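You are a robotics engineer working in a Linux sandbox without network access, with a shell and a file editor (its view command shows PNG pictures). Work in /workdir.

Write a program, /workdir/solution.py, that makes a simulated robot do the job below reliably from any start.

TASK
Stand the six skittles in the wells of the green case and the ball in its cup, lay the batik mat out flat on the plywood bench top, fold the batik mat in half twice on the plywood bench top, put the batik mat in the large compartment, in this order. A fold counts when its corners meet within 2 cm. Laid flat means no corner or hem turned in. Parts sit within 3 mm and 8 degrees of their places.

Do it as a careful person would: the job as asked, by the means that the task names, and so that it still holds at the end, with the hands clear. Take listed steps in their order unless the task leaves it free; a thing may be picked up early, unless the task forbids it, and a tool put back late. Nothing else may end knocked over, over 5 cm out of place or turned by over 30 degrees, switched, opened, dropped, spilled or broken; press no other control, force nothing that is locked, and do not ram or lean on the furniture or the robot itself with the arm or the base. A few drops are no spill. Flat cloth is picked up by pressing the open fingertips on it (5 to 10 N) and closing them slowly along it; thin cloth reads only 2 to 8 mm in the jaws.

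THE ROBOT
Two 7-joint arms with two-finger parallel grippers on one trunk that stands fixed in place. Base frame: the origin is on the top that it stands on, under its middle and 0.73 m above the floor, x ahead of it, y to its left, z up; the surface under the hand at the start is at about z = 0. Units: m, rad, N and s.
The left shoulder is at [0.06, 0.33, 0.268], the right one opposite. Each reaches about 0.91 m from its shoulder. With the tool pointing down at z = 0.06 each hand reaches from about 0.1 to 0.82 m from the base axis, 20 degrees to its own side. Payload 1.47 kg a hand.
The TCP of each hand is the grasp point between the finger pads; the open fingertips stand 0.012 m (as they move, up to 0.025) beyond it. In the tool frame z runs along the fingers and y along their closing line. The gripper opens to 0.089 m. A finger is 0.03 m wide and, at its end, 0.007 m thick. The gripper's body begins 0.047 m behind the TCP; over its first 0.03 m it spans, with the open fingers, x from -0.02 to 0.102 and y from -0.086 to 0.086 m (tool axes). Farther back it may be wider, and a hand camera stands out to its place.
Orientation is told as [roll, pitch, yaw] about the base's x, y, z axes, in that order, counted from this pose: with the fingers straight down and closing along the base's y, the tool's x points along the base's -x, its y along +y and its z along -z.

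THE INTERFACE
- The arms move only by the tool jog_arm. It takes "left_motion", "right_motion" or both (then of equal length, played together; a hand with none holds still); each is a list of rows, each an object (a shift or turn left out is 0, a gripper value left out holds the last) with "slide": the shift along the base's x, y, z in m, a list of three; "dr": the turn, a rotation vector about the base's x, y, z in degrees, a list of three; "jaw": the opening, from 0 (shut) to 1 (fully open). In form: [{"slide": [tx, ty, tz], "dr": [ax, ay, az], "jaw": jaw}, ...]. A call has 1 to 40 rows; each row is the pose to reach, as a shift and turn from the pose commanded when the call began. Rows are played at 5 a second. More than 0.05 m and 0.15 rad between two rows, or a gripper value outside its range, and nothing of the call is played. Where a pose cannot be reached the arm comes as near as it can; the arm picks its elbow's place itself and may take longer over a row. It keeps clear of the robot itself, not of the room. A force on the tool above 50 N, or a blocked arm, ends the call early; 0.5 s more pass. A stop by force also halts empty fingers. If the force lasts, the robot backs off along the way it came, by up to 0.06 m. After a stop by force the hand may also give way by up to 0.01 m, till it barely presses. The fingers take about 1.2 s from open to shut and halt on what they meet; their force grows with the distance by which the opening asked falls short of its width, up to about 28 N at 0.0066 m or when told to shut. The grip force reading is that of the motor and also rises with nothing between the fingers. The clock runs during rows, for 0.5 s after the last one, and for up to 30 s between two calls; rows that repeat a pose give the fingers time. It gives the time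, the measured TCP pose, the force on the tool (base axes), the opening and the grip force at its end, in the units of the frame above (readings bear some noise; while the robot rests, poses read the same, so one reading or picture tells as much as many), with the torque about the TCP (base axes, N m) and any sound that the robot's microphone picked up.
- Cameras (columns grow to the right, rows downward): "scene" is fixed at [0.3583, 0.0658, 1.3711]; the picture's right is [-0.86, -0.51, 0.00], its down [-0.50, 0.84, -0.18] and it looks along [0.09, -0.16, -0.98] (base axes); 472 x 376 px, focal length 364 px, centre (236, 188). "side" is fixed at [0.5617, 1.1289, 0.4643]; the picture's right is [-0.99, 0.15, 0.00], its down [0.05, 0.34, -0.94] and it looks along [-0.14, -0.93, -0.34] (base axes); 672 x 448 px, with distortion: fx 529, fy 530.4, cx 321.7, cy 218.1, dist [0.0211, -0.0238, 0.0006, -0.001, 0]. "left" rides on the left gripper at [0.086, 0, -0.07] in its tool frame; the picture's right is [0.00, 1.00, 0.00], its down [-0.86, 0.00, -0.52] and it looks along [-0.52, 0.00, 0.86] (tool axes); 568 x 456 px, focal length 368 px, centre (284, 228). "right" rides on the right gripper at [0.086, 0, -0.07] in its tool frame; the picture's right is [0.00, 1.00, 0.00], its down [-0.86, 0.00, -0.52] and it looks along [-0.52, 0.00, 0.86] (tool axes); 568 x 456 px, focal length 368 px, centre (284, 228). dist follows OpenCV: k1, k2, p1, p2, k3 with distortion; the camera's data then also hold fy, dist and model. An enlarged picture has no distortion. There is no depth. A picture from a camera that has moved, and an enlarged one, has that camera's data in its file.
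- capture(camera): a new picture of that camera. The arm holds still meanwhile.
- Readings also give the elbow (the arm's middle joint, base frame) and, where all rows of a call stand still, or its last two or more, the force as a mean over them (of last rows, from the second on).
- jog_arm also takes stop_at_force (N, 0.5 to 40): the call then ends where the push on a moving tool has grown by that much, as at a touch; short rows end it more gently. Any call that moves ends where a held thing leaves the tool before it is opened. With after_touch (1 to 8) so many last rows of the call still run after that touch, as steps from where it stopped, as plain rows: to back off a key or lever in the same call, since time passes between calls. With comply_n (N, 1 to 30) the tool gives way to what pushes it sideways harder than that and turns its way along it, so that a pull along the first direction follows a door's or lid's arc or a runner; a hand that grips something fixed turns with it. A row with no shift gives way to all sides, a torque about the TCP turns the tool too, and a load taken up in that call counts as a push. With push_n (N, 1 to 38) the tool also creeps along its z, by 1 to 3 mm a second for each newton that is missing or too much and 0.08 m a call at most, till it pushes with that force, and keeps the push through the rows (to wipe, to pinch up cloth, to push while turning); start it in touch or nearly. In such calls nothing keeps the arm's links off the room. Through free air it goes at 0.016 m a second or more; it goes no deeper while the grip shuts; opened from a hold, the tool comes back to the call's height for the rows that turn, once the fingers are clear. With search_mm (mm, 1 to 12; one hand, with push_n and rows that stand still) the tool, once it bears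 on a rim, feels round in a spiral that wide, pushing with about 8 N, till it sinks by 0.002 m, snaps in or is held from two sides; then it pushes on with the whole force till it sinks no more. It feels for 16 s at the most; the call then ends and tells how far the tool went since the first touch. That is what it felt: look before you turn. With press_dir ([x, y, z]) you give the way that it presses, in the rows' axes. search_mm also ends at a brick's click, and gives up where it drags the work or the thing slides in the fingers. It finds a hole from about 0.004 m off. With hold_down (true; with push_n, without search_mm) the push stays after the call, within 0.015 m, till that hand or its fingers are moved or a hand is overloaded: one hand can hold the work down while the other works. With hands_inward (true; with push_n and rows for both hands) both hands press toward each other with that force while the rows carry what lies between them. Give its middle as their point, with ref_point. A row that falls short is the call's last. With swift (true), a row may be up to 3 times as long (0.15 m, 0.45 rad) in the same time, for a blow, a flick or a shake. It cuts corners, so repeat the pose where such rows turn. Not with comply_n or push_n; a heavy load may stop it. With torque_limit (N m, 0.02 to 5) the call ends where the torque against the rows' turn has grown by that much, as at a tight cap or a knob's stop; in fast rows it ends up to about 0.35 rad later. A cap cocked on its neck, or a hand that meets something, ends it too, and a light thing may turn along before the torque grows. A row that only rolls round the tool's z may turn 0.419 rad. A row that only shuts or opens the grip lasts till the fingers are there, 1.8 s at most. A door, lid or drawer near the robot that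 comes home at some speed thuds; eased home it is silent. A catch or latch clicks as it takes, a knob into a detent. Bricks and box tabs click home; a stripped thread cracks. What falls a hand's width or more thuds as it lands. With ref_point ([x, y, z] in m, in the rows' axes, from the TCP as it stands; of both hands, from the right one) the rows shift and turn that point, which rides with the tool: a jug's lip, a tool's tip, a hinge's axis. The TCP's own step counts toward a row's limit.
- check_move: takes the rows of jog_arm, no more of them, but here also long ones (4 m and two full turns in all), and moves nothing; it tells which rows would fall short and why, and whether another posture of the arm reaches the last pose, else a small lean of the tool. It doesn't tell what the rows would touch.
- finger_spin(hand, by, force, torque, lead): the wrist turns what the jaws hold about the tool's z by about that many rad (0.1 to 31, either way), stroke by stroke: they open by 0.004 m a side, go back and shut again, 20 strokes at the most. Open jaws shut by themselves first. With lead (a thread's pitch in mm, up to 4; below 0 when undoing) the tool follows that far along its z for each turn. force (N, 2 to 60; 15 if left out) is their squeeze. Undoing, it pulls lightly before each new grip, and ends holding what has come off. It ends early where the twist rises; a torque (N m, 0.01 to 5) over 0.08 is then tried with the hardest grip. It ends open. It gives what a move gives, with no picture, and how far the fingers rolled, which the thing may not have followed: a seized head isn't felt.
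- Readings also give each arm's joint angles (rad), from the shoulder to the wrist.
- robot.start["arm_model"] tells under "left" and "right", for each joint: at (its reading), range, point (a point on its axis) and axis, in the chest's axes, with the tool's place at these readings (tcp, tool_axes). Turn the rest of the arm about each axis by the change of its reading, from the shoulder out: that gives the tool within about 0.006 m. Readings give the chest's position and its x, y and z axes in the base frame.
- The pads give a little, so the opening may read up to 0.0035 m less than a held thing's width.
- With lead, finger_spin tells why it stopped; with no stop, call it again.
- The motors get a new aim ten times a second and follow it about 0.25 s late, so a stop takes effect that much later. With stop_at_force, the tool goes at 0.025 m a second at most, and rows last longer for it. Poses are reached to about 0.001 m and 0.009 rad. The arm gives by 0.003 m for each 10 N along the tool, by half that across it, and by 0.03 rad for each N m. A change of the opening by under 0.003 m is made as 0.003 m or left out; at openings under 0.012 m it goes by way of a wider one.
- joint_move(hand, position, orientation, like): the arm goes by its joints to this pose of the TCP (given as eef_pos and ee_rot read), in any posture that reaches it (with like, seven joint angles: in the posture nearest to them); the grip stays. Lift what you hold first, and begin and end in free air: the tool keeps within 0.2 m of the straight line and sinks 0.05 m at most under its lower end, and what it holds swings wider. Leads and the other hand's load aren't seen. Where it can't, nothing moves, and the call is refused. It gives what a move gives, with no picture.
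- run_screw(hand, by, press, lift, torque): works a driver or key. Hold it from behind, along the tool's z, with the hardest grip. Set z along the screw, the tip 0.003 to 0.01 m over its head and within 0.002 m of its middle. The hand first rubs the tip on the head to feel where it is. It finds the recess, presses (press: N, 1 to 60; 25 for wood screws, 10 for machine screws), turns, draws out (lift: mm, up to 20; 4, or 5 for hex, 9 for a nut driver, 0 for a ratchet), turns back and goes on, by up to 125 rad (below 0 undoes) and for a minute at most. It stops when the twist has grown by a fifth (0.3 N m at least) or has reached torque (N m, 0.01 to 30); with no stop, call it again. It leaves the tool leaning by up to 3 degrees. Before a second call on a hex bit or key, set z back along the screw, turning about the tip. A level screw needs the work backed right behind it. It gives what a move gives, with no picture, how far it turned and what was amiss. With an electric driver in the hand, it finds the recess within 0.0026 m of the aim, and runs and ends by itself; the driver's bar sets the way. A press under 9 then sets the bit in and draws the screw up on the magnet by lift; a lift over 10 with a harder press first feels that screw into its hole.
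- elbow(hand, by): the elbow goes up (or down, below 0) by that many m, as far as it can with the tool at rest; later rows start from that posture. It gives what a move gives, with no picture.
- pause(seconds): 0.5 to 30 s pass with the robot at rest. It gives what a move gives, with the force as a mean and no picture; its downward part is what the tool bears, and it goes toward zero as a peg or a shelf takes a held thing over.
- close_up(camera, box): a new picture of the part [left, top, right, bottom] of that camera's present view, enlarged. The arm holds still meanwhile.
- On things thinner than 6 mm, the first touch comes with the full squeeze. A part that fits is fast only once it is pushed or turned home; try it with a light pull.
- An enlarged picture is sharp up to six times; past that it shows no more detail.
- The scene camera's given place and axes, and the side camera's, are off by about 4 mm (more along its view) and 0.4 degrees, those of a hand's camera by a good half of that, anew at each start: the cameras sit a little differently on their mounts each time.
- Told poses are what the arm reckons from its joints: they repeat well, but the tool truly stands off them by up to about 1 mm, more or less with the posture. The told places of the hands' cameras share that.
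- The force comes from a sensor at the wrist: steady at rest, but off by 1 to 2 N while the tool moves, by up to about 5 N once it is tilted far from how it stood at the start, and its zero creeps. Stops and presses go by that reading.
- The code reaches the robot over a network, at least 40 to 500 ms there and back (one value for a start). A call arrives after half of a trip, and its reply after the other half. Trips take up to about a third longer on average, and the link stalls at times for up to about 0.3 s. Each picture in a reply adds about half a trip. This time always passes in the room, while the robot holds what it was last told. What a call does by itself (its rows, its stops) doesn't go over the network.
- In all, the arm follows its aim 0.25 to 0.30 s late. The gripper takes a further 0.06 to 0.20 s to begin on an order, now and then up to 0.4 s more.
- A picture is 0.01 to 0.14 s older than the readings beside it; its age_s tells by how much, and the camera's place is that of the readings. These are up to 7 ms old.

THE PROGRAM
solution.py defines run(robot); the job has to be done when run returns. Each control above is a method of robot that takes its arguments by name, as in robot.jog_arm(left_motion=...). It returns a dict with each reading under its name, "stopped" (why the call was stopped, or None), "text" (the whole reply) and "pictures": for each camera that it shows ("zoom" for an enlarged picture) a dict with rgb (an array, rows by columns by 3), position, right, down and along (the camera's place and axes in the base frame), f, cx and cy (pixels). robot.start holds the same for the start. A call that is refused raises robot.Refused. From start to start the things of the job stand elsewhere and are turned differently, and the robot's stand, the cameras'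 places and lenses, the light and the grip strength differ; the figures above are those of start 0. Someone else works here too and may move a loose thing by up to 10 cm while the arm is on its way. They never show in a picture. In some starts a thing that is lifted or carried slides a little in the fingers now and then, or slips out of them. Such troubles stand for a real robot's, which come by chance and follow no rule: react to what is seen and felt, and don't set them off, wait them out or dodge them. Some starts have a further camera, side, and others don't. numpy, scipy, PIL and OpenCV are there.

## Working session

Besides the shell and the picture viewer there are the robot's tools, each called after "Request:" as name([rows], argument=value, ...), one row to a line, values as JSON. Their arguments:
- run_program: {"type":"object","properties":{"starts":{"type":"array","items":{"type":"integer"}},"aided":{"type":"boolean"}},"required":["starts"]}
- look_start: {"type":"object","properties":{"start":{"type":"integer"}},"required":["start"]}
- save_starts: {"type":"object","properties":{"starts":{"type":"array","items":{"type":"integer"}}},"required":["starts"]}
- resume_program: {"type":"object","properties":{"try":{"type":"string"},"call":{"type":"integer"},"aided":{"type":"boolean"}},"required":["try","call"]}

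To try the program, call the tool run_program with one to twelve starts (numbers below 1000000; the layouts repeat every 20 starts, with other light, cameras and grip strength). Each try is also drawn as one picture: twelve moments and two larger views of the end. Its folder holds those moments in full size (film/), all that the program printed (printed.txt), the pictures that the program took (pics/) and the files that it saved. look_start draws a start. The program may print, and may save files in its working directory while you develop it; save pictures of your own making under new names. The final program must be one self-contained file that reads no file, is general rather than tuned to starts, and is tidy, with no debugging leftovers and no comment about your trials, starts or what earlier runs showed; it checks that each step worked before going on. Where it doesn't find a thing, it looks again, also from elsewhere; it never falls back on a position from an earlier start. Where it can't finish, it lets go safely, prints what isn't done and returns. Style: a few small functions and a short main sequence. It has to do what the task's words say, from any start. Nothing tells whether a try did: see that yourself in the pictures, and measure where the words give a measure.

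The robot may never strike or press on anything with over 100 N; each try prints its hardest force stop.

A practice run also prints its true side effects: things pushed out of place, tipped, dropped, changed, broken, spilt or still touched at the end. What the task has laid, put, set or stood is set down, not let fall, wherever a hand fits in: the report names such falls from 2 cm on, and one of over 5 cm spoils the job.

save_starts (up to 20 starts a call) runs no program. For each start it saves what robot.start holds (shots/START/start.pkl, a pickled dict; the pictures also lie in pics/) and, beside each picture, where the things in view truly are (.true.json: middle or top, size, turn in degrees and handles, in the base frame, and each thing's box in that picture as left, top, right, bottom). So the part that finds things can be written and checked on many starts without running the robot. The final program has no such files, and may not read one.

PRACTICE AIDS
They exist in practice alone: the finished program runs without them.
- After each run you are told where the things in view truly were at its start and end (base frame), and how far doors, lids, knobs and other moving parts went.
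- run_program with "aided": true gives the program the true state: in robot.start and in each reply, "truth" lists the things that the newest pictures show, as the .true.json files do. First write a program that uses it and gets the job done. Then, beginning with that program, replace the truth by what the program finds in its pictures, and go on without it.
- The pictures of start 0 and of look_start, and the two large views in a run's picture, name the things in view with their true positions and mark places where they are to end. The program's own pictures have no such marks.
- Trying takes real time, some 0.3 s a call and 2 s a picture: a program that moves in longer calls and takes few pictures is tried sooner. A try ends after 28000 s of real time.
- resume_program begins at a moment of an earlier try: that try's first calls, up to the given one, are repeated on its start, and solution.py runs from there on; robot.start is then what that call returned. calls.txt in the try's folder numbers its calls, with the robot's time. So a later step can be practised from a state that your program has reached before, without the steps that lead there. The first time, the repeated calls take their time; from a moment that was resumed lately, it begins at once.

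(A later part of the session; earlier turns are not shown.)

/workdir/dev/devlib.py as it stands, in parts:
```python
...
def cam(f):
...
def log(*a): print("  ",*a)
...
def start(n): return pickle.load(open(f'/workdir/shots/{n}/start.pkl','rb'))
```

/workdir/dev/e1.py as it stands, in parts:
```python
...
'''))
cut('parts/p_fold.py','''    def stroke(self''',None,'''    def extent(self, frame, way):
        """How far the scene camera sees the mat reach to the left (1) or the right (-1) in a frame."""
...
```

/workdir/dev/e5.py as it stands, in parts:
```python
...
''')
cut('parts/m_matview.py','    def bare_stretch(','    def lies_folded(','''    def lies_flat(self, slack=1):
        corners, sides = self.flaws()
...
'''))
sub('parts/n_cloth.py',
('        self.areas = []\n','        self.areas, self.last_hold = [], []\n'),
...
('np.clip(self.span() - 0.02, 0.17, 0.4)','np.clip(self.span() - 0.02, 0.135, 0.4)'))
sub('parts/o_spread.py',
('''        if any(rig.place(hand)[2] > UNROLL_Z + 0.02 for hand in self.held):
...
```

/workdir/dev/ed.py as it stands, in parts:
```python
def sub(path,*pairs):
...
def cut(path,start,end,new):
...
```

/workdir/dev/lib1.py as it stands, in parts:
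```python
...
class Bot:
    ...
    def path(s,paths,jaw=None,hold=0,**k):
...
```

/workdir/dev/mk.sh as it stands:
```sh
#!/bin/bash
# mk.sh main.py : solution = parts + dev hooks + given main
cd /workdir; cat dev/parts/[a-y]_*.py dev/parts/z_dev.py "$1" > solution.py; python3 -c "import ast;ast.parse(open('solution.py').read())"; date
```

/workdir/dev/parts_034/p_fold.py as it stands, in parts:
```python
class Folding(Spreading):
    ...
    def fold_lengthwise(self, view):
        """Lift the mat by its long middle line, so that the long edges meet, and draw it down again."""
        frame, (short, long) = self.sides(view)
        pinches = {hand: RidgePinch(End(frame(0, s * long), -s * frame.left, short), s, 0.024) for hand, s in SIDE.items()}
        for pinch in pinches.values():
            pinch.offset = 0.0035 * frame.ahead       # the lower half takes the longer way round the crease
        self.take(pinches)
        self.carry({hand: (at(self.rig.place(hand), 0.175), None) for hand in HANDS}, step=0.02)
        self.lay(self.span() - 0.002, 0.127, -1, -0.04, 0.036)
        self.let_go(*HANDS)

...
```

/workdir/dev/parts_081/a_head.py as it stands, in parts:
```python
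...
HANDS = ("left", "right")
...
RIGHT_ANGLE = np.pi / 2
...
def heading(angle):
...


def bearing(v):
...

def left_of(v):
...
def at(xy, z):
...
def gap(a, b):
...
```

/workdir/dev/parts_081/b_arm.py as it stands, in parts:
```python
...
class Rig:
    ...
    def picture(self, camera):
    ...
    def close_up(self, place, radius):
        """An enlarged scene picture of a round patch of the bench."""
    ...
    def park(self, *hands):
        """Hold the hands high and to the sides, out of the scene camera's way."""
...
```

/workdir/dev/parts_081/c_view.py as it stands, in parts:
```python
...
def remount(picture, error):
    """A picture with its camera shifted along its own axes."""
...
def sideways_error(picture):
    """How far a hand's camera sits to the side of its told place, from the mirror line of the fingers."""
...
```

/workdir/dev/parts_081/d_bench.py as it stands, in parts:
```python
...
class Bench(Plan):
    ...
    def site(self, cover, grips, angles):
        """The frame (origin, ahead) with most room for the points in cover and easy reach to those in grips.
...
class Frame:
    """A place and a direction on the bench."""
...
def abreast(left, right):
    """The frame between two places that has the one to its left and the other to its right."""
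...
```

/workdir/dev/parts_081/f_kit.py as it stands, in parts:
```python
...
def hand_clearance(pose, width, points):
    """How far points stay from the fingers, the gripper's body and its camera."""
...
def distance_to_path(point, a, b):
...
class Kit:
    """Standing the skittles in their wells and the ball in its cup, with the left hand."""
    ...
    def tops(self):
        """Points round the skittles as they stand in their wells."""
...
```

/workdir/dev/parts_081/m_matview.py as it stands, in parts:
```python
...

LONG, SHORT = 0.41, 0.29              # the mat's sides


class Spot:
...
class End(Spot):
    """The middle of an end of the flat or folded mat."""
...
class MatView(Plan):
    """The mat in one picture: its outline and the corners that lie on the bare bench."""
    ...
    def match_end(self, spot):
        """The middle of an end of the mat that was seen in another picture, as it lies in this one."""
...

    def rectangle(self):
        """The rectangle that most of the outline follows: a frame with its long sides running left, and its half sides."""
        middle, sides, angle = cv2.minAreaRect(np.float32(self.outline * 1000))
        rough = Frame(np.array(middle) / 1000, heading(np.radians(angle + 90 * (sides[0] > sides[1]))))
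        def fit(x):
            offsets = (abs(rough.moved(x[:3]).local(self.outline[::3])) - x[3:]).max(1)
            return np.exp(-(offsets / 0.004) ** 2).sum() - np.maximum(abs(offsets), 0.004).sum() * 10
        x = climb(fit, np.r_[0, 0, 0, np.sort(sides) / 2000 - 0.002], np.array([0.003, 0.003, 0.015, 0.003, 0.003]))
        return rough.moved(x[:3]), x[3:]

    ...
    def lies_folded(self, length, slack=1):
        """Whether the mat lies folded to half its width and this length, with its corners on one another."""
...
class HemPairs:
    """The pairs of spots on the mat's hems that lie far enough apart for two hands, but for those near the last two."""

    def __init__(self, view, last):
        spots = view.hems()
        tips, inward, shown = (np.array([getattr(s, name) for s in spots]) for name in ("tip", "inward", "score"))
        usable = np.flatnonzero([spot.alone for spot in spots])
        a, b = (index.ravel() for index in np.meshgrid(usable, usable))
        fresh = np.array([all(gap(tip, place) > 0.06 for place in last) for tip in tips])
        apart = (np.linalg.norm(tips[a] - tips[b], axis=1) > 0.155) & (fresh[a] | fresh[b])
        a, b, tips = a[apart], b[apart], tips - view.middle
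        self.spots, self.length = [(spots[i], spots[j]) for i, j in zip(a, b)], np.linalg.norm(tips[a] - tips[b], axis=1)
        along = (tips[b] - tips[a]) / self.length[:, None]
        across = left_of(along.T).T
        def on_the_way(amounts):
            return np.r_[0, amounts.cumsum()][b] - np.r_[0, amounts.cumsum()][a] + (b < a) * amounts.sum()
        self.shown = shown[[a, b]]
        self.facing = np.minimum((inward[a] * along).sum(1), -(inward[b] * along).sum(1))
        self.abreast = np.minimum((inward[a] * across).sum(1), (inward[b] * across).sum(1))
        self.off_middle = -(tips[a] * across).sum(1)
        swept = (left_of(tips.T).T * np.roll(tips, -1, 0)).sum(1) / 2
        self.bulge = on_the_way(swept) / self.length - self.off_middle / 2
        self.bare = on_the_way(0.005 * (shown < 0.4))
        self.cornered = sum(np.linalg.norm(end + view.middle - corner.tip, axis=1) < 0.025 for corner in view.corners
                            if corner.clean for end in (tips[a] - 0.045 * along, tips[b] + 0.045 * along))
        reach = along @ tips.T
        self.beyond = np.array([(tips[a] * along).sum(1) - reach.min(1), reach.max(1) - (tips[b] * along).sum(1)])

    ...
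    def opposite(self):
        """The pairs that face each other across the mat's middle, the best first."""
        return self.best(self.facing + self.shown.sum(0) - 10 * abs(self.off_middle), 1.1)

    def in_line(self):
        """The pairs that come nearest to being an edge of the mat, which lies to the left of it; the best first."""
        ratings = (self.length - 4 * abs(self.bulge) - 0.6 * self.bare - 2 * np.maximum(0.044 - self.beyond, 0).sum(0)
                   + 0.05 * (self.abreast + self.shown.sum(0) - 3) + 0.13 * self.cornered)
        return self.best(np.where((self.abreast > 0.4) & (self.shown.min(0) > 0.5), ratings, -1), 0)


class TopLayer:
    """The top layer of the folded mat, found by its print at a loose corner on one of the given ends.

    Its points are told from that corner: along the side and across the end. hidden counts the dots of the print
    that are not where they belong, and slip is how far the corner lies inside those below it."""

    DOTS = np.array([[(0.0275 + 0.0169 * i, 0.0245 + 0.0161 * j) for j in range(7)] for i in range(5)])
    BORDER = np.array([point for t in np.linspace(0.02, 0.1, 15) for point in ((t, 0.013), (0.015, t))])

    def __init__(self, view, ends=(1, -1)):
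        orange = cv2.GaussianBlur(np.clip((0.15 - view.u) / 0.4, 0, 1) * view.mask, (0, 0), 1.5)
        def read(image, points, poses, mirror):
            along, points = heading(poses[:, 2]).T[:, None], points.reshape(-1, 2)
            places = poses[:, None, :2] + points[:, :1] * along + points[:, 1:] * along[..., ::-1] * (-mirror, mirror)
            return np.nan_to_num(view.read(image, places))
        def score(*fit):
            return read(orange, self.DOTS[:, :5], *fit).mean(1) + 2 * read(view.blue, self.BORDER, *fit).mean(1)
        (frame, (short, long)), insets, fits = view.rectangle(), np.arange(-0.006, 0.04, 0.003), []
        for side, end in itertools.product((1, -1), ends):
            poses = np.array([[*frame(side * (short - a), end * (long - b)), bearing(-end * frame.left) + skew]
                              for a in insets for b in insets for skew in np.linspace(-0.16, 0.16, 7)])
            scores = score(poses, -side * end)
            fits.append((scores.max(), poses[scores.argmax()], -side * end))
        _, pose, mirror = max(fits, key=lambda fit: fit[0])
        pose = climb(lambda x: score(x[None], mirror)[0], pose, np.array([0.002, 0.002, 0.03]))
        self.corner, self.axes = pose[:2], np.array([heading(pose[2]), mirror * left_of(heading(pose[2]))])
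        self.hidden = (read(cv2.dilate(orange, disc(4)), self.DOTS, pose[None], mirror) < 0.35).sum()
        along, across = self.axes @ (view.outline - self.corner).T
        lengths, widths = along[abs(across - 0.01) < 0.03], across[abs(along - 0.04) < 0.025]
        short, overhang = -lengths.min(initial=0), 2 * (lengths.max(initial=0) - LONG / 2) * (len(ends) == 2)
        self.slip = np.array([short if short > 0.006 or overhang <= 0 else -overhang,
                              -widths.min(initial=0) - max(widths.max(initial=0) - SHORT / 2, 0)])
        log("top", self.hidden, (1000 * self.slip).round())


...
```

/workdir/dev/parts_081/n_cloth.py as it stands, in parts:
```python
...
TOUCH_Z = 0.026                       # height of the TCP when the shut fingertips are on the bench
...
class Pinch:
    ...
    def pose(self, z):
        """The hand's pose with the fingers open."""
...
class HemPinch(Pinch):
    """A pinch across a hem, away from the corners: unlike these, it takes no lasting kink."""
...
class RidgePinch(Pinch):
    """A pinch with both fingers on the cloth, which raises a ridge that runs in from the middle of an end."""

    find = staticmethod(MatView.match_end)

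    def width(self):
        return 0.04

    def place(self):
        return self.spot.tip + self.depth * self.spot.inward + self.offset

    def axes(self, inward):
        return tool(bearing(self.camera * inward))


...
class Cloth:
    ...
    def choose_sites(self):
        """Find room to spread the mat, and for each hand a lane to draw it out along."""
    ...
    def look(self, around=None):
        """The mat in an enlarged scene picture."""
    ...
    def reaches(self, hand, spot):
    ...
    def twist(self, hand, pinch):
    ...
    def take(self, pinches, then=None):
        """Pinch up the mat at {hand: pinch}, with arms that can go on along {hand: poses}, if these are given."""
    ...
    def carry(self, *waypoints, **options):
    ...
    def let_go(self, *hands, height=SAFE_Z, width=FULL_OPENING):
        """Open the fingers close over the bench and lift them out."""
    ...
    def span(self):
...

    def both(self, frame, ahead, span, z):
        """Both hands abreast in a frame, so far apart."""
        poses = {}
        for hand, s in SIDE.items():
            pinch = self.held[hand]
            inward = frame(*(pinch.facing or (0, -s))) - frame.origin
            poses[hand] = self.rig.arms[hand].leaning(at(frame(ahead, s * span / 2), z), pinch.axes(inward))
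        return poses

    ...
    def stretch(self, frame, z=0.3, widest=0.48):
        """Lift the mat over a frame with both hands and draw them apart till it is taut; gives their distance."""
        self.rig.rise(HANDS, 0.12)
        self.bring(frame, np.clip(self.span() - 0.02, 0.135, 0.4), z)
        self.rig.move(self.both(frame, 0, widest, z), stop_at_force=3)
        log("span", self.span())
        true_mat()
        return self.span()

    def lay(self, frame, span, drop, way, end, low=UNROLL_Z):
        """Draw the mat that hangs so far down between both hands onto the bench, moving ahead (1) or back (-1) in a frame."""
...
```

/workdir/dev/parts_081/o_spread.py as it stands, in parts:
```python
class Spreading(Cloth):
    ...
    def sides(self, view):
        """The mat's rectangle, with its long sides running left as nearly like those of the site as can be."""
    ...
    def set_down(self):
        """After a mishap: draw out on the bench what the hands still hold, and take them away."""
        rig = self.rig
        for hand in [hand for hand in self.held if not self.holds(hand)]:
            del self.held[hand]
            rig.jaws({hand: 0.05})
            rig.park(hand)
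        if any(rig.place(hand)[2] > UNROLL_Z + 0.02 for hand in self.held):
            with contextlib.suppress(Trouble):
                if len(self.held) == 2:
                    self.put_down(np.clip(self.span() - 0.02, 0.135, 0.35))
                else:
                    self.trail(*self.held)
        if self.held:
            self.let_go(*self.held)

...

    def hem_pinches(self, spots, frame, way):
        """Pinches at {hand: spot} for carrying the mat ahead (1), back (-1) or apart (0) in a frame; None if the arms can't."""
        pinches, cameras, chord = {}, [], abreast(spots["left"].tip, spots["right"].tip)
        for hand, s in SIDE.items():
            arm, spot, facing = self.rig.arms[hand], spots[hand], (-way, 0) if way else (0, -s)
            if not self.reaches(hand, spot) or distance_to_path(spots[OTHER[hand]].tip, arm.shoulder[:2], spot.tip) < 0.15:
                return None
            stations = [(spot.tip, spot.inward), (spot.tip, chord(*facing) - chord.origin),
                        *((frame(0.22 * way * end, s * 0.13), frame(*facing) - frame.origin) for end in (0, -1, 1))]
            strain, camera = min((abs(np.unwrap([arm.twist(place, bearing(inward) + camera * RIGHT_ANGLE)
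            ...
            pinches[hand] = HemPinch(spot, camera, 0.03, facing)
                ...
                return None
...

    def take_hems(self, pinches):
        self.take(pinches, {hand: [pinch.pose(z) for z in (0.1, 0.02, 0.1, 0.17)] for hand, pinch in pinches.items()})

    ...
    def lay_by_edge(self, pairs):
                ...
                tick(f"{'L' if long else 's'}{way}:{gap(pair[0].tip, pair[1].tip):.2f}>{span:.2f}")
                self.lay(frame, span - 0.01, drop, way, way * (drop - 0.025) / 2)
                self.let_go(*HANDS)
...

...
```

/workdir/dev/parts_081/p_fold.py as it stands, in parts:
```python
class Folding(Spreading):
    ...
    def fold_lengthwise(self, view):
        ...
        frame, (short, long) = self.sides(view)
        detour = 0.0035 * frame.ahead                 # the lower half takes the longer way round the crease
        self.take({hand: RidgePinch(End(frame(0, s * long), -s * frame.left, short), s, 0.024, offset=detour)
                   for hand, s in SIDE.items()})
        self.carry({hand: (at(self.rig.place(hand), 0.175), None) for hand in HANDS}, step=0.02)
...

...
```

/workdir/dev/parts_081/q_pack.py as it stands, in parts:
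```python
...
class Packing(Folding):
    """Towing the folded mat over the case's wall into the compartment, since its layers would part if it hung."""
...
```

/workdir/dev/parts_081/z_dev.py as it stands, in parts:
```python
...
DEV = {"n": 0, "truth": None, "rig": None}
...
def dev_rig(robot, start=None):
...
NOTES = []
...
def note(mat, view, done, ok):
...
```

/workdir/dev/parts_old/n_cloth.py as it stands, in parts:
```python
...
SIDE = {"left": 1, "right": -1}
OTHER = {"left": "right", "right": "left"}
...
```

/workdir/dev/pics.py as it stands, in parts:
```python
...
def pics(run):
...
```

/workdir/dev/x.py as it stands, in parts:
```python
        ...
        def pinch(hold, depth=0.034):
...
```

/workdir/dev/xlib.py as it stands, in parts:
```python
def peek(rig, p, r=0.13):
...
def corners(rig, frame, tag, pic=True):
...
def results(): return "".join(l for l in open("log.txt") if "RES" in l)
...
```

View /workdir/dev/m1.png

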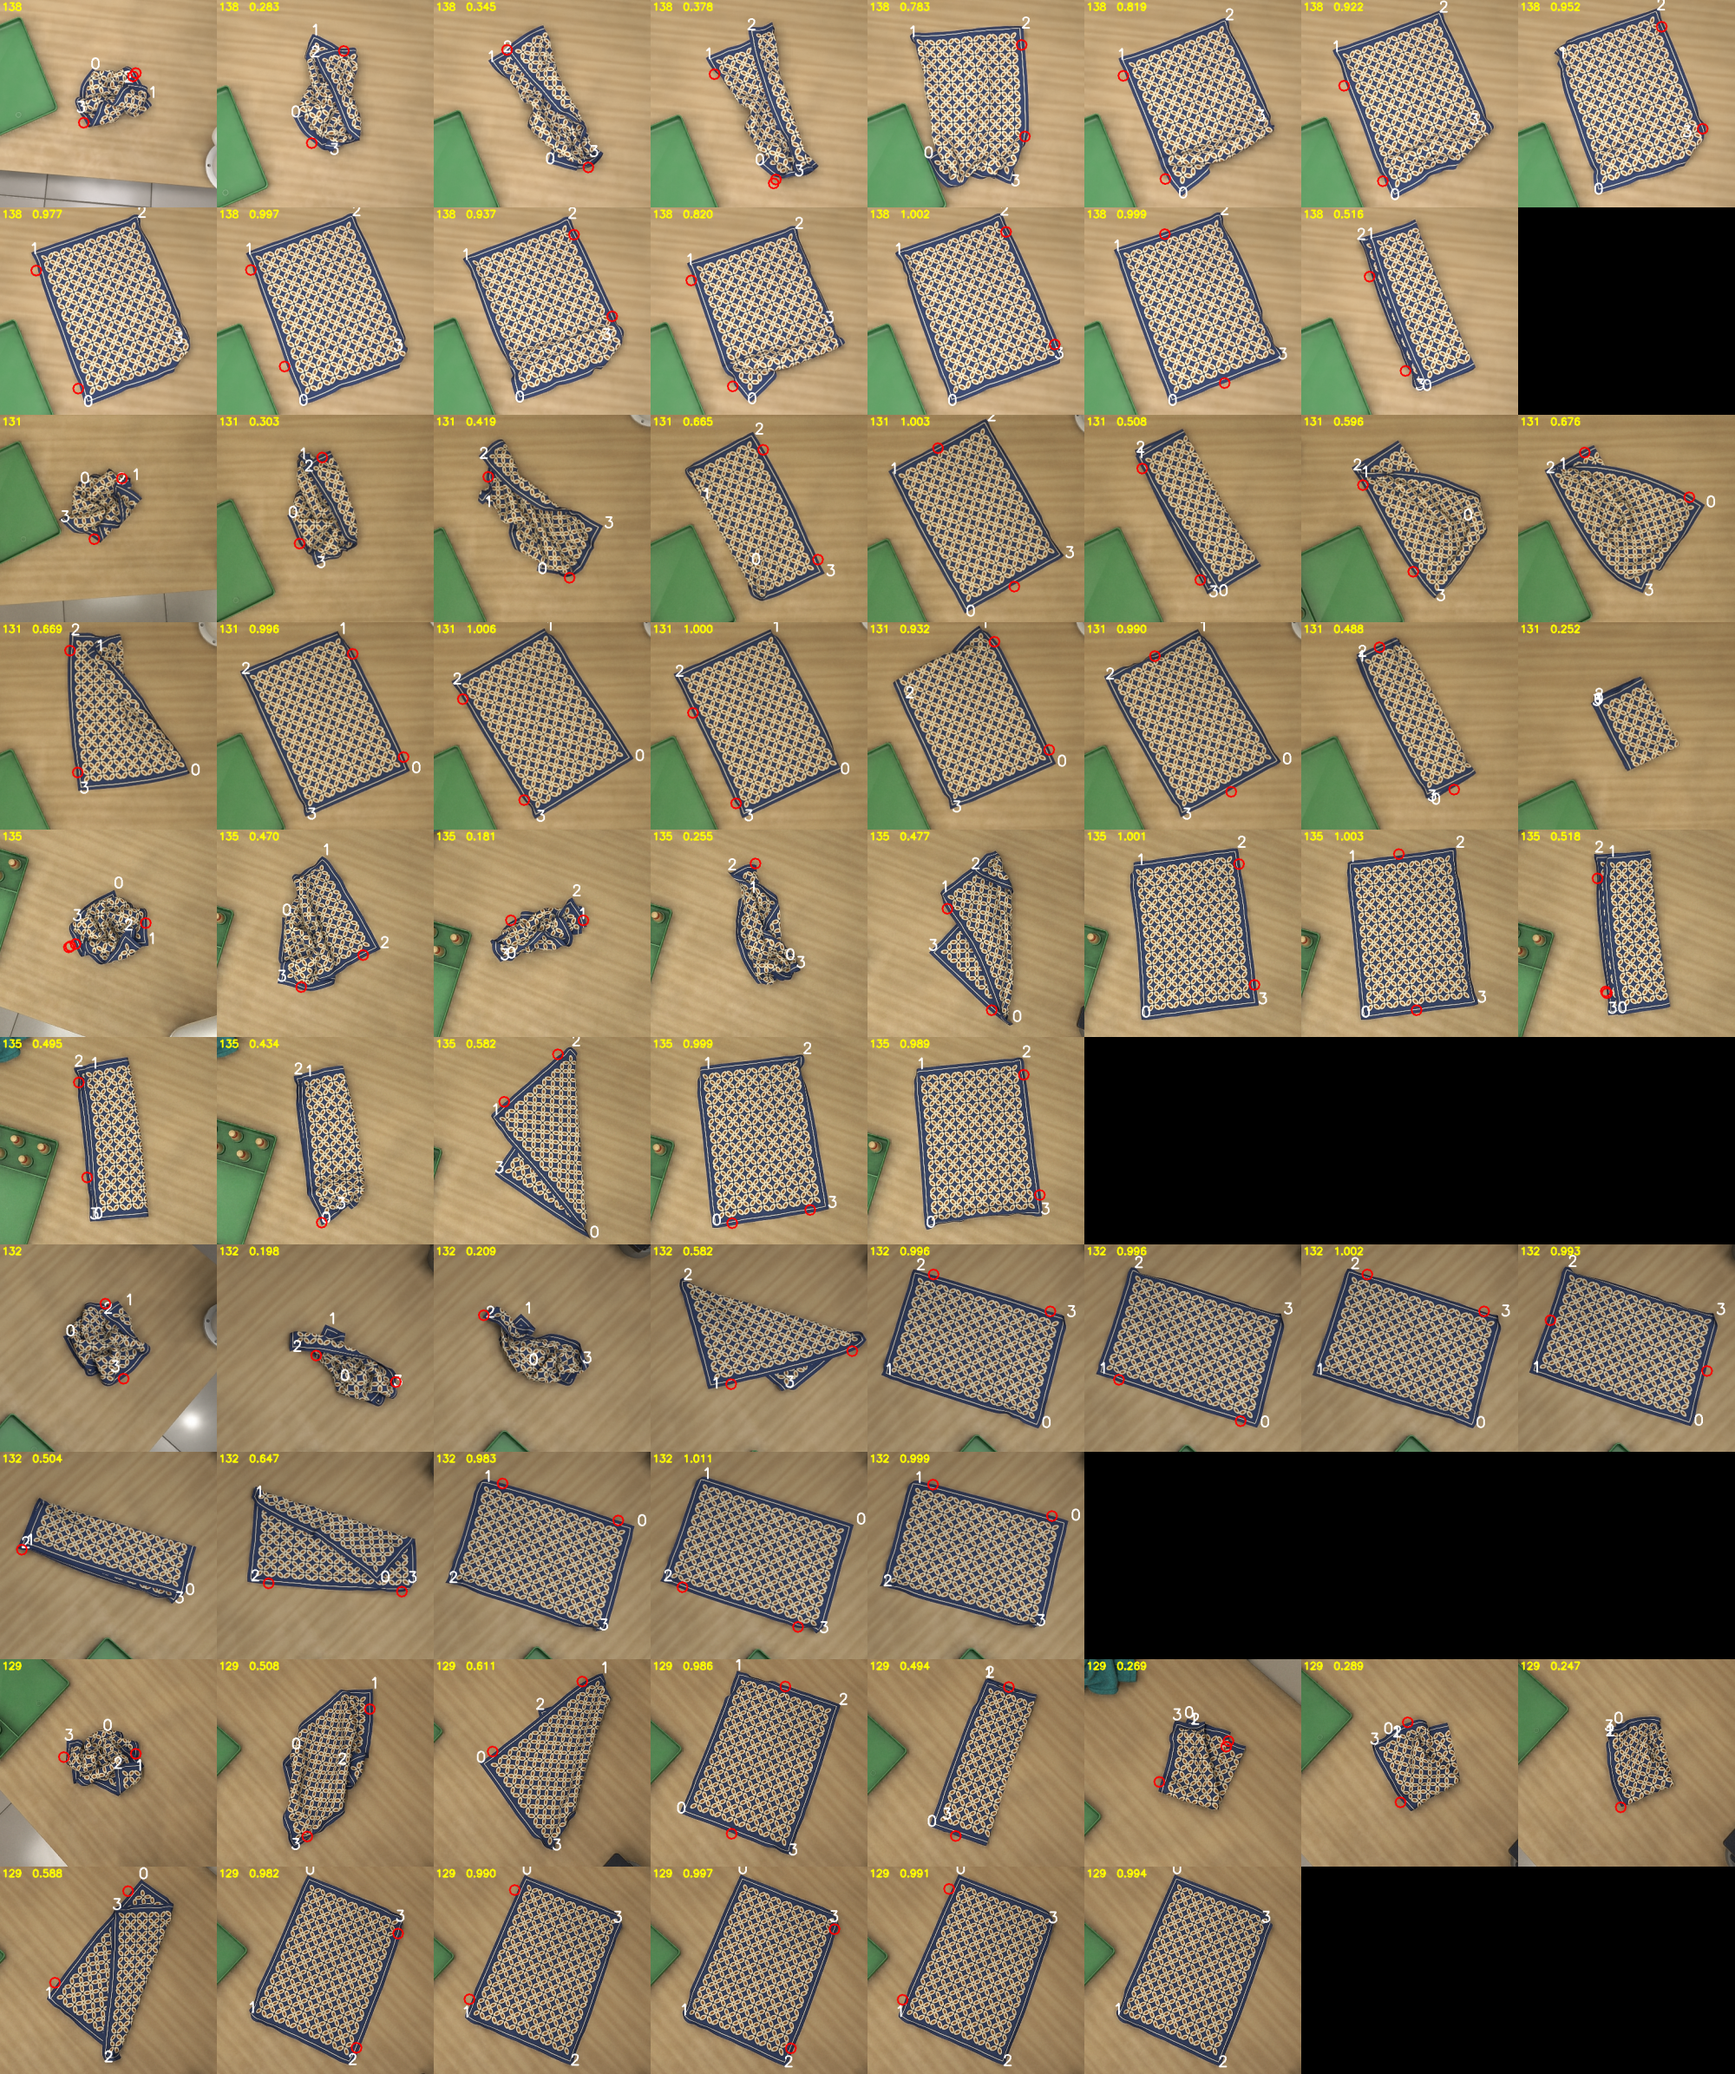

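```bash
cd /workdir; cat > dev/e6.py <<'E'
from ed import *
sub('parts/m_matview.py',
('''    def rectangle(self):''','''    def orange(self):
        """The dots of the print."""
        return cv2.GaussianBlur(np.clip((0.15 - self.u) / 0.4, 0, 1) * self.mask, (0, 0), 1.5)

    def match_middle(self, spot):
        """The middle of an end of the flat mat, by the rows of dots: unlike the hems, these don't curl."""
        end = self.match_end(spot)
        if end is None:
            return None
        across, orange, rows = left_of(end.inward), self.orange(), DOT_ROWS * np.arange(-8.5, 9)
        lines = end.tip + np.arange(0.02, 0.075, 0.002)[:, None, None] * end.inward + rows[:, None] * across
        weights = np.r_[-4, 2 - abs(rows[1:-1]) / (SHORT / 2), -4]
        shift = max(np.arange(-0.012, 0.0121, 0.0005),
                    key=lambda shift: np.nan_to_num(self.read(orange, lines + shift * across)).mean(0) @ weights)
        log("middle", shift)
        return End(end.tip + shift * across, end.inward, end.half_width)

    def rectangle(self):'''),
('''LONG, SHORT = 0.41, 0.29              # the mat's sides
''','''LONG, SHORT = 0.41, 0.29              # the mat's sides
DOT_ROWS = 0.0161                     # from one lengthwise row of the print's dots to the next
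'''),
('0.0245 + 0.0161 * j','0.0245 + DOT_ROWS * j'),
('orange = cv2.GaussianBlur(np.clip((0.15 - view.u) / 0.4, 0, 1) * view.mask, (0, 0), 1.5)\n        def read','orange = view.orange()\n        def read'),
('''two hands, but for those near the last two."""''','''two hands. Those last held are rated lower."""'''),
('''        fresh = np.array([all(gap(tip, place) > 0.06 for place in last) for tip in tips])
        apart = (np.linalg.norm(tips[a] - tips[b], axis=1) > 0.155) & (fresh[a] | fresh[b])
''','''        used = np.array([any(gap(tip, place) < 0.09 for place in last) for tip in tips])
        apart = np.linalg.norm(tips[a] - tips[b], axis=1) > 0.155
'''),
('''        self.shown = shown[[a, b]]
''','''        self.shown, self.used = shown[[a, b]], used[a] & used[b]
'''),
('- 10 * abs(self.off_middle), 1.1)','- 10 * abs(self.off_middle) - 3 * self.used, 1.1)'),
('+ 0.13 * self.cornered)','+ 0.13 * self.cornered - 0.16 * self.used)'))
sub('parts/n_cloth.py',
('''    find = staticmethod(MatView.match_end)

    def width(self):
        return 0.04''','''    find = staticmethod(MatView.match_middle)

    def width(self):
        return 0.04'''),
('''    def both(self, frame''','''    def least_span(self, pinches):
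        """How near to each other the hands may carry the mat, for the room that their cameras take."""
        inward = sum(pinch.facing is not None and pinch.camera * pinch.facing[0] * SIDE[hand] < 0 for hand, pinch in pinches.items())
        return 0.14 + 0.05 * inward

    def both(self, frame'''),
('np.clip(self.span() - 0.02, 0.135, 0.4)','np.clip(self.span() - 0.02, self.least_span(self.held), 0.4)'))
cut('parts/o_spread.py','    def hem_pinches(','    def take_hems(','''    def hem_choices(self, hand, spots, frame, way):
        """The pinches at a hand's spot that its wrist can carry along, the easiest first."""
        arm, spot, facing = self.rig.arms[hand], spots[hand], (-way, 0) if way else (0, -SIDE[hand])
        if not self.reaches(hand, spot) or distance_to_path(spots[OTHER[hand]].tip, arm.shoulder[:2], spot.tip) < 0.15:
            return []
        chord = abreast(spots["left"].tip, spots["right"].tip)
        stations = [(spot.tip, spot.inward), (spot.tip, chord(*facing) - chord.origin),
                    *((frame(0.22 * way * end, SIDE[hand] * 0.13), frame(*facing) - frame.origin) for end in (0, -1, 1))]
        strains = sorted((abs(np.unwrap([arm.twist(place, bearing(inward) + camera * RIGHT_ANGLE)
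                                         for place, inward in stations])).max(), camera) for camera in (1, -1))
        pinches = [HemPinch(spot, camera, 0.03, facing) for strain, camera in strains if strain < 2.75]
        return [pinch for pinch in pinches if hand_clearance(pinch.pose(TOUCH_Z), 0.04, self.kit.tops()) > 0.012]

    def hem_pinches(self, spots, frame, way):
        """Pinches at {hand: spot} for carrying the mat ahead (1), back (-1) or apart (0) in a frame; None if the arms can't."""
        for pair in itertools.product(*(self.hem_choices(hand, spots, frame, way) for hand in HANDS)):
            pinches = dict(zip(HANDS, pair))
            cameras = [[pinch.place() + out * pinch.camera * left_of(pinch.spot.inward) for out in (0, 0.05, 0.1)] for pinch in pair]
            if (min(itertools.starmap(gap, itertools.product(*cameras))) > 0.07
                    and gap(pair[0].place(), pair[1].place()) > self.least_span(pinches)):
                return pinches

''')
sub('parts/o_spread.py',('np.clip(self.span() - 0.02, 0.135, 0.35)','np.clip(self.span() - 0.02, self.least_span(self.held), 0.35)'),
('self.lay(frame, span - 0.01, drop','self.lay(frame, max(span - 0.01, self.least_span(pinches)), drop'))
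sub('parts/p_fold.py',('''        detour = 0.0035 * frame.ahead                 # the lower half takes the longer way round the crease
''',''),(', s, 0.024, offset=detour)\n                   for hand',', s, 0.024) for hand'))
E
cd dev; python3 e6.py; cd ..; cat dev/main_x25.py; cat dev/xlib.py | head -30; grep -n "spread\|^#.*pic" runs/080_start9/log.txt | tail -8 | cut -c1-120
cat > dev/t49.py <<'E'
import sys,re; sys.path.insert(0,'/workdir/dev')
from pics import *
import devlib; devlib.__dict__['log']=lambda *a:None
for run in sorted(glob.glob('/workdir/runs/08[01]_*')):
    P=pics(run)
    for i,(f,l) in enumerate(P):
        if not any(x.startswith(('   step1')) for x in l): continue
        prev=[j for j in range(i) if any(x.startswith(('   step','   spread')) for x in P[j][1])][-1]
        C=np.array(eval(re.search(r'\[\[.*?\]\]',[x for x in P[prev][1] if 'MAT' in x][0])[0])); out=[]
        st=start(int(run.split('start')[-1])%20)
        for g,m in P[prev+1:i]:
            t=[x for x in m if x.startswith('   take')]
            if not t: continue
            hand=t[0].split()[1]; a,b=[np.array([float(x) for x in q.split()]) for q in re.findall(r'\[(.*?)\]',t[0])]; ang=np.radians(float(t[0].split(']')[-1].split()[0]))
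            p=remount(cam(g),sideways_error(cam(glob.glob(run+f'/pics/000_{hand}.png')[0])))
            v=MatView(p,a,0.19); sp=End(a,heading(ang),0.145); e=v.match_end(sp); m_=v.match_middle(sp)
            two=C[np.argsort(np.linalg.norm(C[:,:2]-a,axis=1))[:2],:2].mean(0); ah=left_of(heading(ang)); ah*=np.sign(ah[0])
            out.append('%s hem %.1f print %.1f'%(hand[0],1000*(e.tip-two)@ah,1000*(m_.tip-two)@ah))
        print(run[-12:],out)
E
python3 dev/t49.py
```

```text
exec(open("/workdir/dev/xlib.py").read())
def work(robot):
    rig, kit, mat, view = ready(robot); log(view.lies_folded(LONG))
    mat.fold_across(view); rig.park(*HANDS); view = mat.look(); note(mat, view, 2, view.lies_folded(LONG / 2))
    mat.put_away(view); rig.park(*HANDS); view = mat.look(); note(mat, view, 3, mat.lies_inside(view) and view.lies_folded(LONG / 2, 1.15))
    return " ".join(NOTES) + "\n" + "".join(l for l in open("log.txt") if "MARK" in l or "behind" in l)
def peek(rig, p, r=0.13):
    try: zoom(rig, "side", p, r)
    except Exception as e: log("no side", e)
def play(rig, hand, poses, widths, **options):
    place, axes = rig.pose(hand)
    rows = [{"slide": (p - place).tolist(), "dr": np.degrees(turn_between(axes, rot)).tolist(), "jaw": float(np.clip(w / FULL_OPENING, 0, 1))} for (p, rot), w in zip(poses, widths)]
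    r = rig.order("jog_arm", **{hand + "_motion": rows}, **options)
    log("moment", np.round(np.array(r[hand + "_moment"]) @ rig.pose(hand)[1], 3))
    return not r["stopped"]
def gather(mat, hand, pinch, h, force=7, margin=0.009):
    rig = mat.rig; inward = pinch.spot.inward
    rig.travel({hand: pinch.pose(0.17)}, {hand: [pinch.pose(z) for z in (0.1, 0.02, 0.1, 0.17)]}, 0.04)
    pinch.spot = mat.look_from(hand, pinch.spot, pinch.find); inward = pinch.spot.inward
    inner = pinch.spot.tip + pinch.depth * inward
    def pose(w, z):
        w = max(w, 0.008); lean = np.arcsin(h / (w + 0.007)); axes = tool(bearing(inward) + pinch.camera * RIGHT_ANGLE, lean, bearing(inward))
        return at(inner - (w / 2 + FINGERTIP * np.sin(lean)) * inward, z), axes
    w0 = pinch.depth + margin
    rig.go({hand: pose(w0, 0.055)}, {hand: pose(w0, TOUCH_Z + 0.005)}, step=0.03, width=w0)
    play(rig, hand, [rig.pose(hand)] * 5, [w0] * 5, push_n=force)
    z = rig.place(hand)[2]; ws = list(np.linspace(w0, 0, 11)[1:]) + [0, 0]
    play(rig, hand, [pose(w, z) for w in ws], ws, push_n=force)
    mat.held[hand] = pinch
    rig.move({hand: (at(rig.place(hand), 0.045), pinch.axes(inward))}, width=0.0)
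def corners(rig, frame, tag, pic=True):
    if pic: rig.picture("right")
    c = np.array([t for t in DEV["truth"] if "mat" in t["name"]][0]["own_corners"])
    print("RES", tag, [(np.r_[frame.local(p[:2]), p[2]] * 1000).round().astype(int).tolist() for p in c], round(1000 * max(gap(a, b) for a in c for b in c)))
def results(): return "".join(l for l in open("log.txt") if "RES" in l)
def variant():
131:#87 pic {'camera': 'scene'}
132:#88 pic {'camera': 'scene', 'box': [191, 111, 370, 254]}
135:   MAT spread [[0.469, 0.17, 0.001], [0.635, -0.198, 0.011], [0.379, -0.32, 0.001], [0.211, 0.048, 0.021]] open 0.97
136:   spread sides [292 407] area 0.997 flaws [11  5  2  2] 10 bare 3 true [[154, 199, 1], [153, -205, 11], [-131, -210
140:#92 pic {'camera': 'left'}
142:#93 pic {'camera': 'right'}
156:#106 pic {'camera': 'scene'}
157:#107 pic {'camera': 'scene', 'box': [189, 116, 369, 260]}
s/080_start0 ['l hem 1.1 print 0.6', 'r hem -5.0 print -0.5']
/080_start10 ['l hem -1.8 print 1.2', 'r hem 1.4 print 3.9']
s/080_start7 ['l hem -3.3 print 1.2', 'r hem -0.9 print -0.4']
s/080_start9 ['l hem -8.2 print -6.2', 'r hem -3.1 print 1.4']
081_start128 ['l hem 3.5 print 0.0', 'r hem 4.4 print 2.4']
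081_start128 ['l hem 3.5 print -1.0', 'r hem 4.7 print 1.7']
081_start129 ['l hem -0.2 print -1.7', 'r hem 1.7 print 2.7']
081_start131 ['l hem 2.6 print -1.9', 'r hem 3.4 print -0.1']
081_start131 ['l hem 3.9 print -0.1', 'r hem -5.5 print -7.0']
081_start132 ['l hem -0.6 print -4.6', 'r hem 4.3 print -0.2']
081_start133 ['l hem 1.8 print 0.3', 'r hem 5.8 print 0.8']
081_start134 ['l hem -5.8 print -1.8', 'r hem -1.3 print 3.7']
081_start135 ['l hem 6.5 print 1.0', 'r hem 6.5 print 2.0']
081_start136 ['l hem 1.0 print -2.0', 'r hem 3.9 print 1.4']
081_start137 ['l hem -0.2 print -1.2', 'r hem 1.0 print -1.5']
081_start138 ['l hem -0.7 print -5.7', 'r hem 5.3 print -0.2']
081_start139 ['l hem -2.7 print -2.7', 'r hem 0.9 print -1.1']
```

```bash
cd /workdir; sed -n 30,50p dev/xlib.py; cat > dev/main_x26.py <<'E'
exec(open("/workdir/dev/xlib.py").read())
V = int(open("/workdir/dev/v.txt").read())
def work(robot):
    rig = dev_rig(robot); kit = Kit(rig); rig.park(*HANDS); rig.picture("scene")
    t = [t for t in DEV["truth"] if "case" in t["name"]][0]
    kit.case = Frame(t["centre"][:2], heading(np.radians(t["yaw"])))
    self = mat = Packing(rig, kit); mat.choose_sites(); view = mat.look()
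    frame, (short, long) = self.sides(view)
    self.take({hand: RidgePinch(End(frame(0, s * long), -s * frame.left, short), s, 0.024) for hand, s in SIDE.items()})
    self.carry({hand: (at(self.rig.place(hand), 0.175), None) for hand in HANDS}, step=0.02)
    span = self.span() - 0.002
    def st(a, z): return self.both(self.site, a, span, z)
    def rep(tag):
        rig.close_up(self.site.origin, 0.3); corners(rig, self.site, tag, False); peek(rig, at(self.site(0.1, 0.2), 0.04), 0.12)
    self.carry(st(0.2, 0.185)); rep("hang")
    self.carry(st(0.2, 0.16), st(0.185, 0.148), st(0.12, 0.13), step=0.02); rep("a")
    self.carry(st(0.06, 0.11), step=0.02); rep("b")
    self.carry(st(-0.025, 0.046), st(-0.04, 0.036), step=0.02); rep("c")
    self.carry(st(-0.12, 0.036), step=0.02); rep("d")
    self.let_go(*HANDS); rig.park(*HANDS); view = mat.look(); corners(rig, self.site, "end", False); note(mat, view, 1, view.lies_folded(LONG))
    return " ".join(NOTES) + "\n" + results()
E
echo 0 > dev/v.txt; dev/mk.sh dev/main_x26.py; sed -n 86,90p runs/080_start9/calls.txt
```

```text
def variant():
    n = int(open("/workdir/dev/counter").read()); open("/workdir/dev/counter", "w").write(str(n + 1)); return n
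def stack(tag, angle, order=[]):
    c = np.array([t for t in DEV["truth"] if "mat" in t["name"]][0]["own_corners"])
    if not order: order += list(np.argsort(c[:, 2]))
    f = Frame(c[order[0], :2], heading(angle))
    print("RES", tag, [(np.r_[f.local(c[i, :2]), c[i, 2]] * 1000).round().astype(int).tolist() for i in order], round(1000 * max(gap(a[:2], b[:2]) for a in c for b in c)))
def ready(robot):
    rig = dev_rig(robot); kit = Kit(rig); kit.survey()
    t = [t for t in DEV["truth"] if "case" in t["name"]][0]
    rig.errors["scene"] = np.array([rig.scene[a] for a in ("right", "down", "along")]) @ at(t["centre"][:2] - kit.case.origin, 0)
    kit.case = Frame(t["centre"][:2], kit.case.ahead)
    mat = Packing(rig, kit); mat.choose_sites(); view = mat.look(); shape(view, "before")
    return rig, kit, mat, view
def load(rig, hand):
    r = rig.now; axes = rig.pose(hand)[1]
    return np.r_[np.array(r[hand + "_ft_force"]) @ axes, np.array(r[hand + "_moment"]) @ axes]
def servo(mat, hand, pinch, aim=0.0, pics=True, force=7):
    rig = mat.rig; w = pinch.width()
    rig.go({hand: pinch.pose(0.05)}, width=w)
    p, ax = pinch.closing(w)
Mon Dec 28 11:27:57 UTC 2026
86 160.8 s close_up
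87 163.4 s joint_move
88 166.0 s joint_move
89 166.8 s jog_arm
90 166.9 s capture
```

Request:
resume_program(try="080_start9", call=86, aided=true)

```text
start 9: the program ran to its end; ended at 160 s after 12 calls; force stops 0; side effects: none; picture: runs/082_start9/film.png
truly, at the start (base frame, m): green game case middle [0.706, 0.209, 0.012], turned -177.0 degrees; red ball middle [0.605, 0.153, 0.02], turned -177.0 degrees; wooden skittle middle [0.797, 0.209, 0.041], turned -177.0 degrees; wooden skittle middle [0.729, 0.2, 0.041], turned -177.0 degrees; wooden skittle middle [0.661, 0.201, 0.041], turned -177.0 degrees; wooden skittle middle [0.797, 0.119, 0.041], turned -177.0 degrees; wooden skittle middle [0.729, 0.12, 0.041], turned -177.0 degrees; wooden skittle middle [0.661, 0.111, 0.041], turned -177.0 degrees; batik mat middle [0.361, 0.127, 0.021], its own corners [[0.419, 0.076, 0.002], [0.281, 0.091, 0.003], [0.323, 0.128, 0.052], [0.474, 0.17, 0.001]], 22% lying open; plywood bench top top [0.546, -0.058, 0.0], turned -180.0 degrees; large compartment top [0.709, 0.161, 0.004], turned -177.0 degrees
truly, at the end (base frame, m): green game case middle [0.706, 0.209, 0.012], turned -177.0 degrees; red ball middle [0.605, 0.153, 0.02], turned -177.0 degrees; wooden skittle middle [0.797, 0.209, 0.041], turned -177.0 degrees; wooden skittle middle [0.729, 0.2, 0.041], turned -177.0 degrees; wooden skittle middle [0.661, 0.201, 0.041], turned -177.0 degrees; wooden skittle middle [0.797, 0.119, 0.041], turned -177.0 degrees; wooden skittle middle [0.729, 0.12, 0.041], turned -177.0 degrees; wooden skittle middle [0.661, 0.111, 0.041], turned -177.0 degrees; batik mat middle [0.331, 0.101, 0.015], its own corners [[0.347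, 0.198, 0.001], [0.458, -0.024, 0.001], [0.256, 0.069, 0.001], [0.217, 0.102, 0.009]], 27% lying open; plywood bench top top [0.546, -0.058, 0.0], turned -180.0 degrees; large compartment top [0.709, 0.161, 0.004], turned -177.0 degrees
 Trouble('the mat is no longer where it was')
```

```bash
cd /workdir; head -30 runs/082_start9/log.txt | cut -c1-250; sed -n '1,12p;80,100p' runs/082_start9/calls.txt; echo; sed -n 1,12p runs/080_start9/calls.txt
```

```text
#1 pic {'camera': 'scene'}
#2 pic {'camera': 'scene'}
   site [ 0.41 -0.08] 25.0 margin 0.034354012459516525
   site [0.38 0.  ] 5.0 margin 0.06
   site [ 0.39 -0.05] 5.0 margin 0.06
#3 pic {'camera': 'scene'}
#4 pic {'camera': 'scene', 'box': [239, 123, 423, 269]}
    area 0.0302 whole True [([0.451, -0.022], 109, np.float32(1.0), True), ([0.279, 0.19], -59, np.float32(0.2), True), ([0.164, 0.079], -5, np.float32(0.1), True), ([0.474, 0.024], -173, np.float32(0.03), True), ([0.342, 0.195], -101, np.float32(0.9
   MAT  [[0.347, 0.198, 0.001], [0.458, -0.024, 0.001], [0.256, 0.069, 0.001], [0.217, 0.102, 0.009]] open 0.27 top 0.047 {}
#5 t153.7 jog_a L [0.38  0.479 0.48 ] r[  0  63 180] F[1.2, 1.5, 0.5] o38.8 c0.04 s0.1 R [ 0.5  -0.35  0.64] r[  0  63 180] F[-1.0, 0.3, 0.2] o38.8 c0.05 s0.6
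#6 t156.4 joint L [0.21  0.135 0.189] r[  0   0 162] F[0.0, -0.1, -0.1] o38.8 c0.31 s-0.0
#7 t159.0 joint R [0.456 0.056 0.19 ] r[  0   0 162] F[0.4, -0.3, 0.4] o38.8 c0.08 s0.7
#8 t160.0 jog_a L [0.21  0.135 0.17 ] r[  0   0 163] F[0.3, 0.1, 0.0] o38.8 c0.31 s-0.0 R [0.456 0.056 0.17 ] r[  0   0 162] F[0.6, -0.2, 0.6] o38.8 c0.08 s0.7
#9 pic {'camera': 'left'}
Traceback (most recent call last):
  File "solution.py", line 1889, in main
    try: note = work(robot)
                ~~~~^^^^^^^
  File "solution.py", line 1936, in work
    self.take({hand: RidgePinch(End(frame(0, s * long), -s * frame.left, short), s, 0.024) for hand, s in SIDE.items()})
    ~~~~~~~~~^^^^^^^^^^^^^^^^^^^^^^^^^^^^^^^^^^^^^^^^^^^^^^^^^^^^^^^^^^^^^^^^^^^^^^^^^^^^^^^^^^^^^^^^^^^^^^^^^^^^^^^^^^^
  File "solution.py", line 1375, in take
    pinch.spot = self.look_from(hand, pinch.spot, pinch.find)
                 ~~~~~~~~~~~~~~^^^^^^^^^^^^^^^^^^^^^^^^^^^^^^
  File "solution.py", line 1330, in look_from
    raise Trouble("the mat is no longer where it was")
<run_path>.Trouble: the mat is no longer where it was
1 5.2 s joint_move
2 8.3 s joint_move
3 8.4 s capture
4 8.7 s capture
5 9.3 s close_up
6 9.6 s capture
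7 12.0 s joint_move
8 14.3 s joint_move
9 14.4 s capture
10 15.1 s close_up
11 15.4 s capture
12 17.7 s joint_move
80 140.7 s jog_arm
81 143.0 s jog_arm
82 145.2 s jog_arm
83 147.4 s joint_move
84 150.0 s joint_move
85 150.1 s capture
86 150.8 s close_up
87 150.9 s capture
88 151.1 s capture
89 151.3 s capture
90 151.5 s capture
91 151.6 s capture
92 151.9 s capture
93 152.5 s close_up
94 153.7 s jog_arm
95 156.4 s joint_move
96 159.0 s joint_move
97 160.0 s jog_arm
98 160.1 s capture

1 5.2 s joint_move
2 8.3 s joint_move
3 8.4 s capture
4 8.7 s capture
5 9.3 s close_up
6 9.6 s capture
7 12.0 s joint_move
8 14.4 s joint_move
9 14.5 s capture
10 15.2 s close_up
11 15.6 s capture
12 17.8 s joint_move
```

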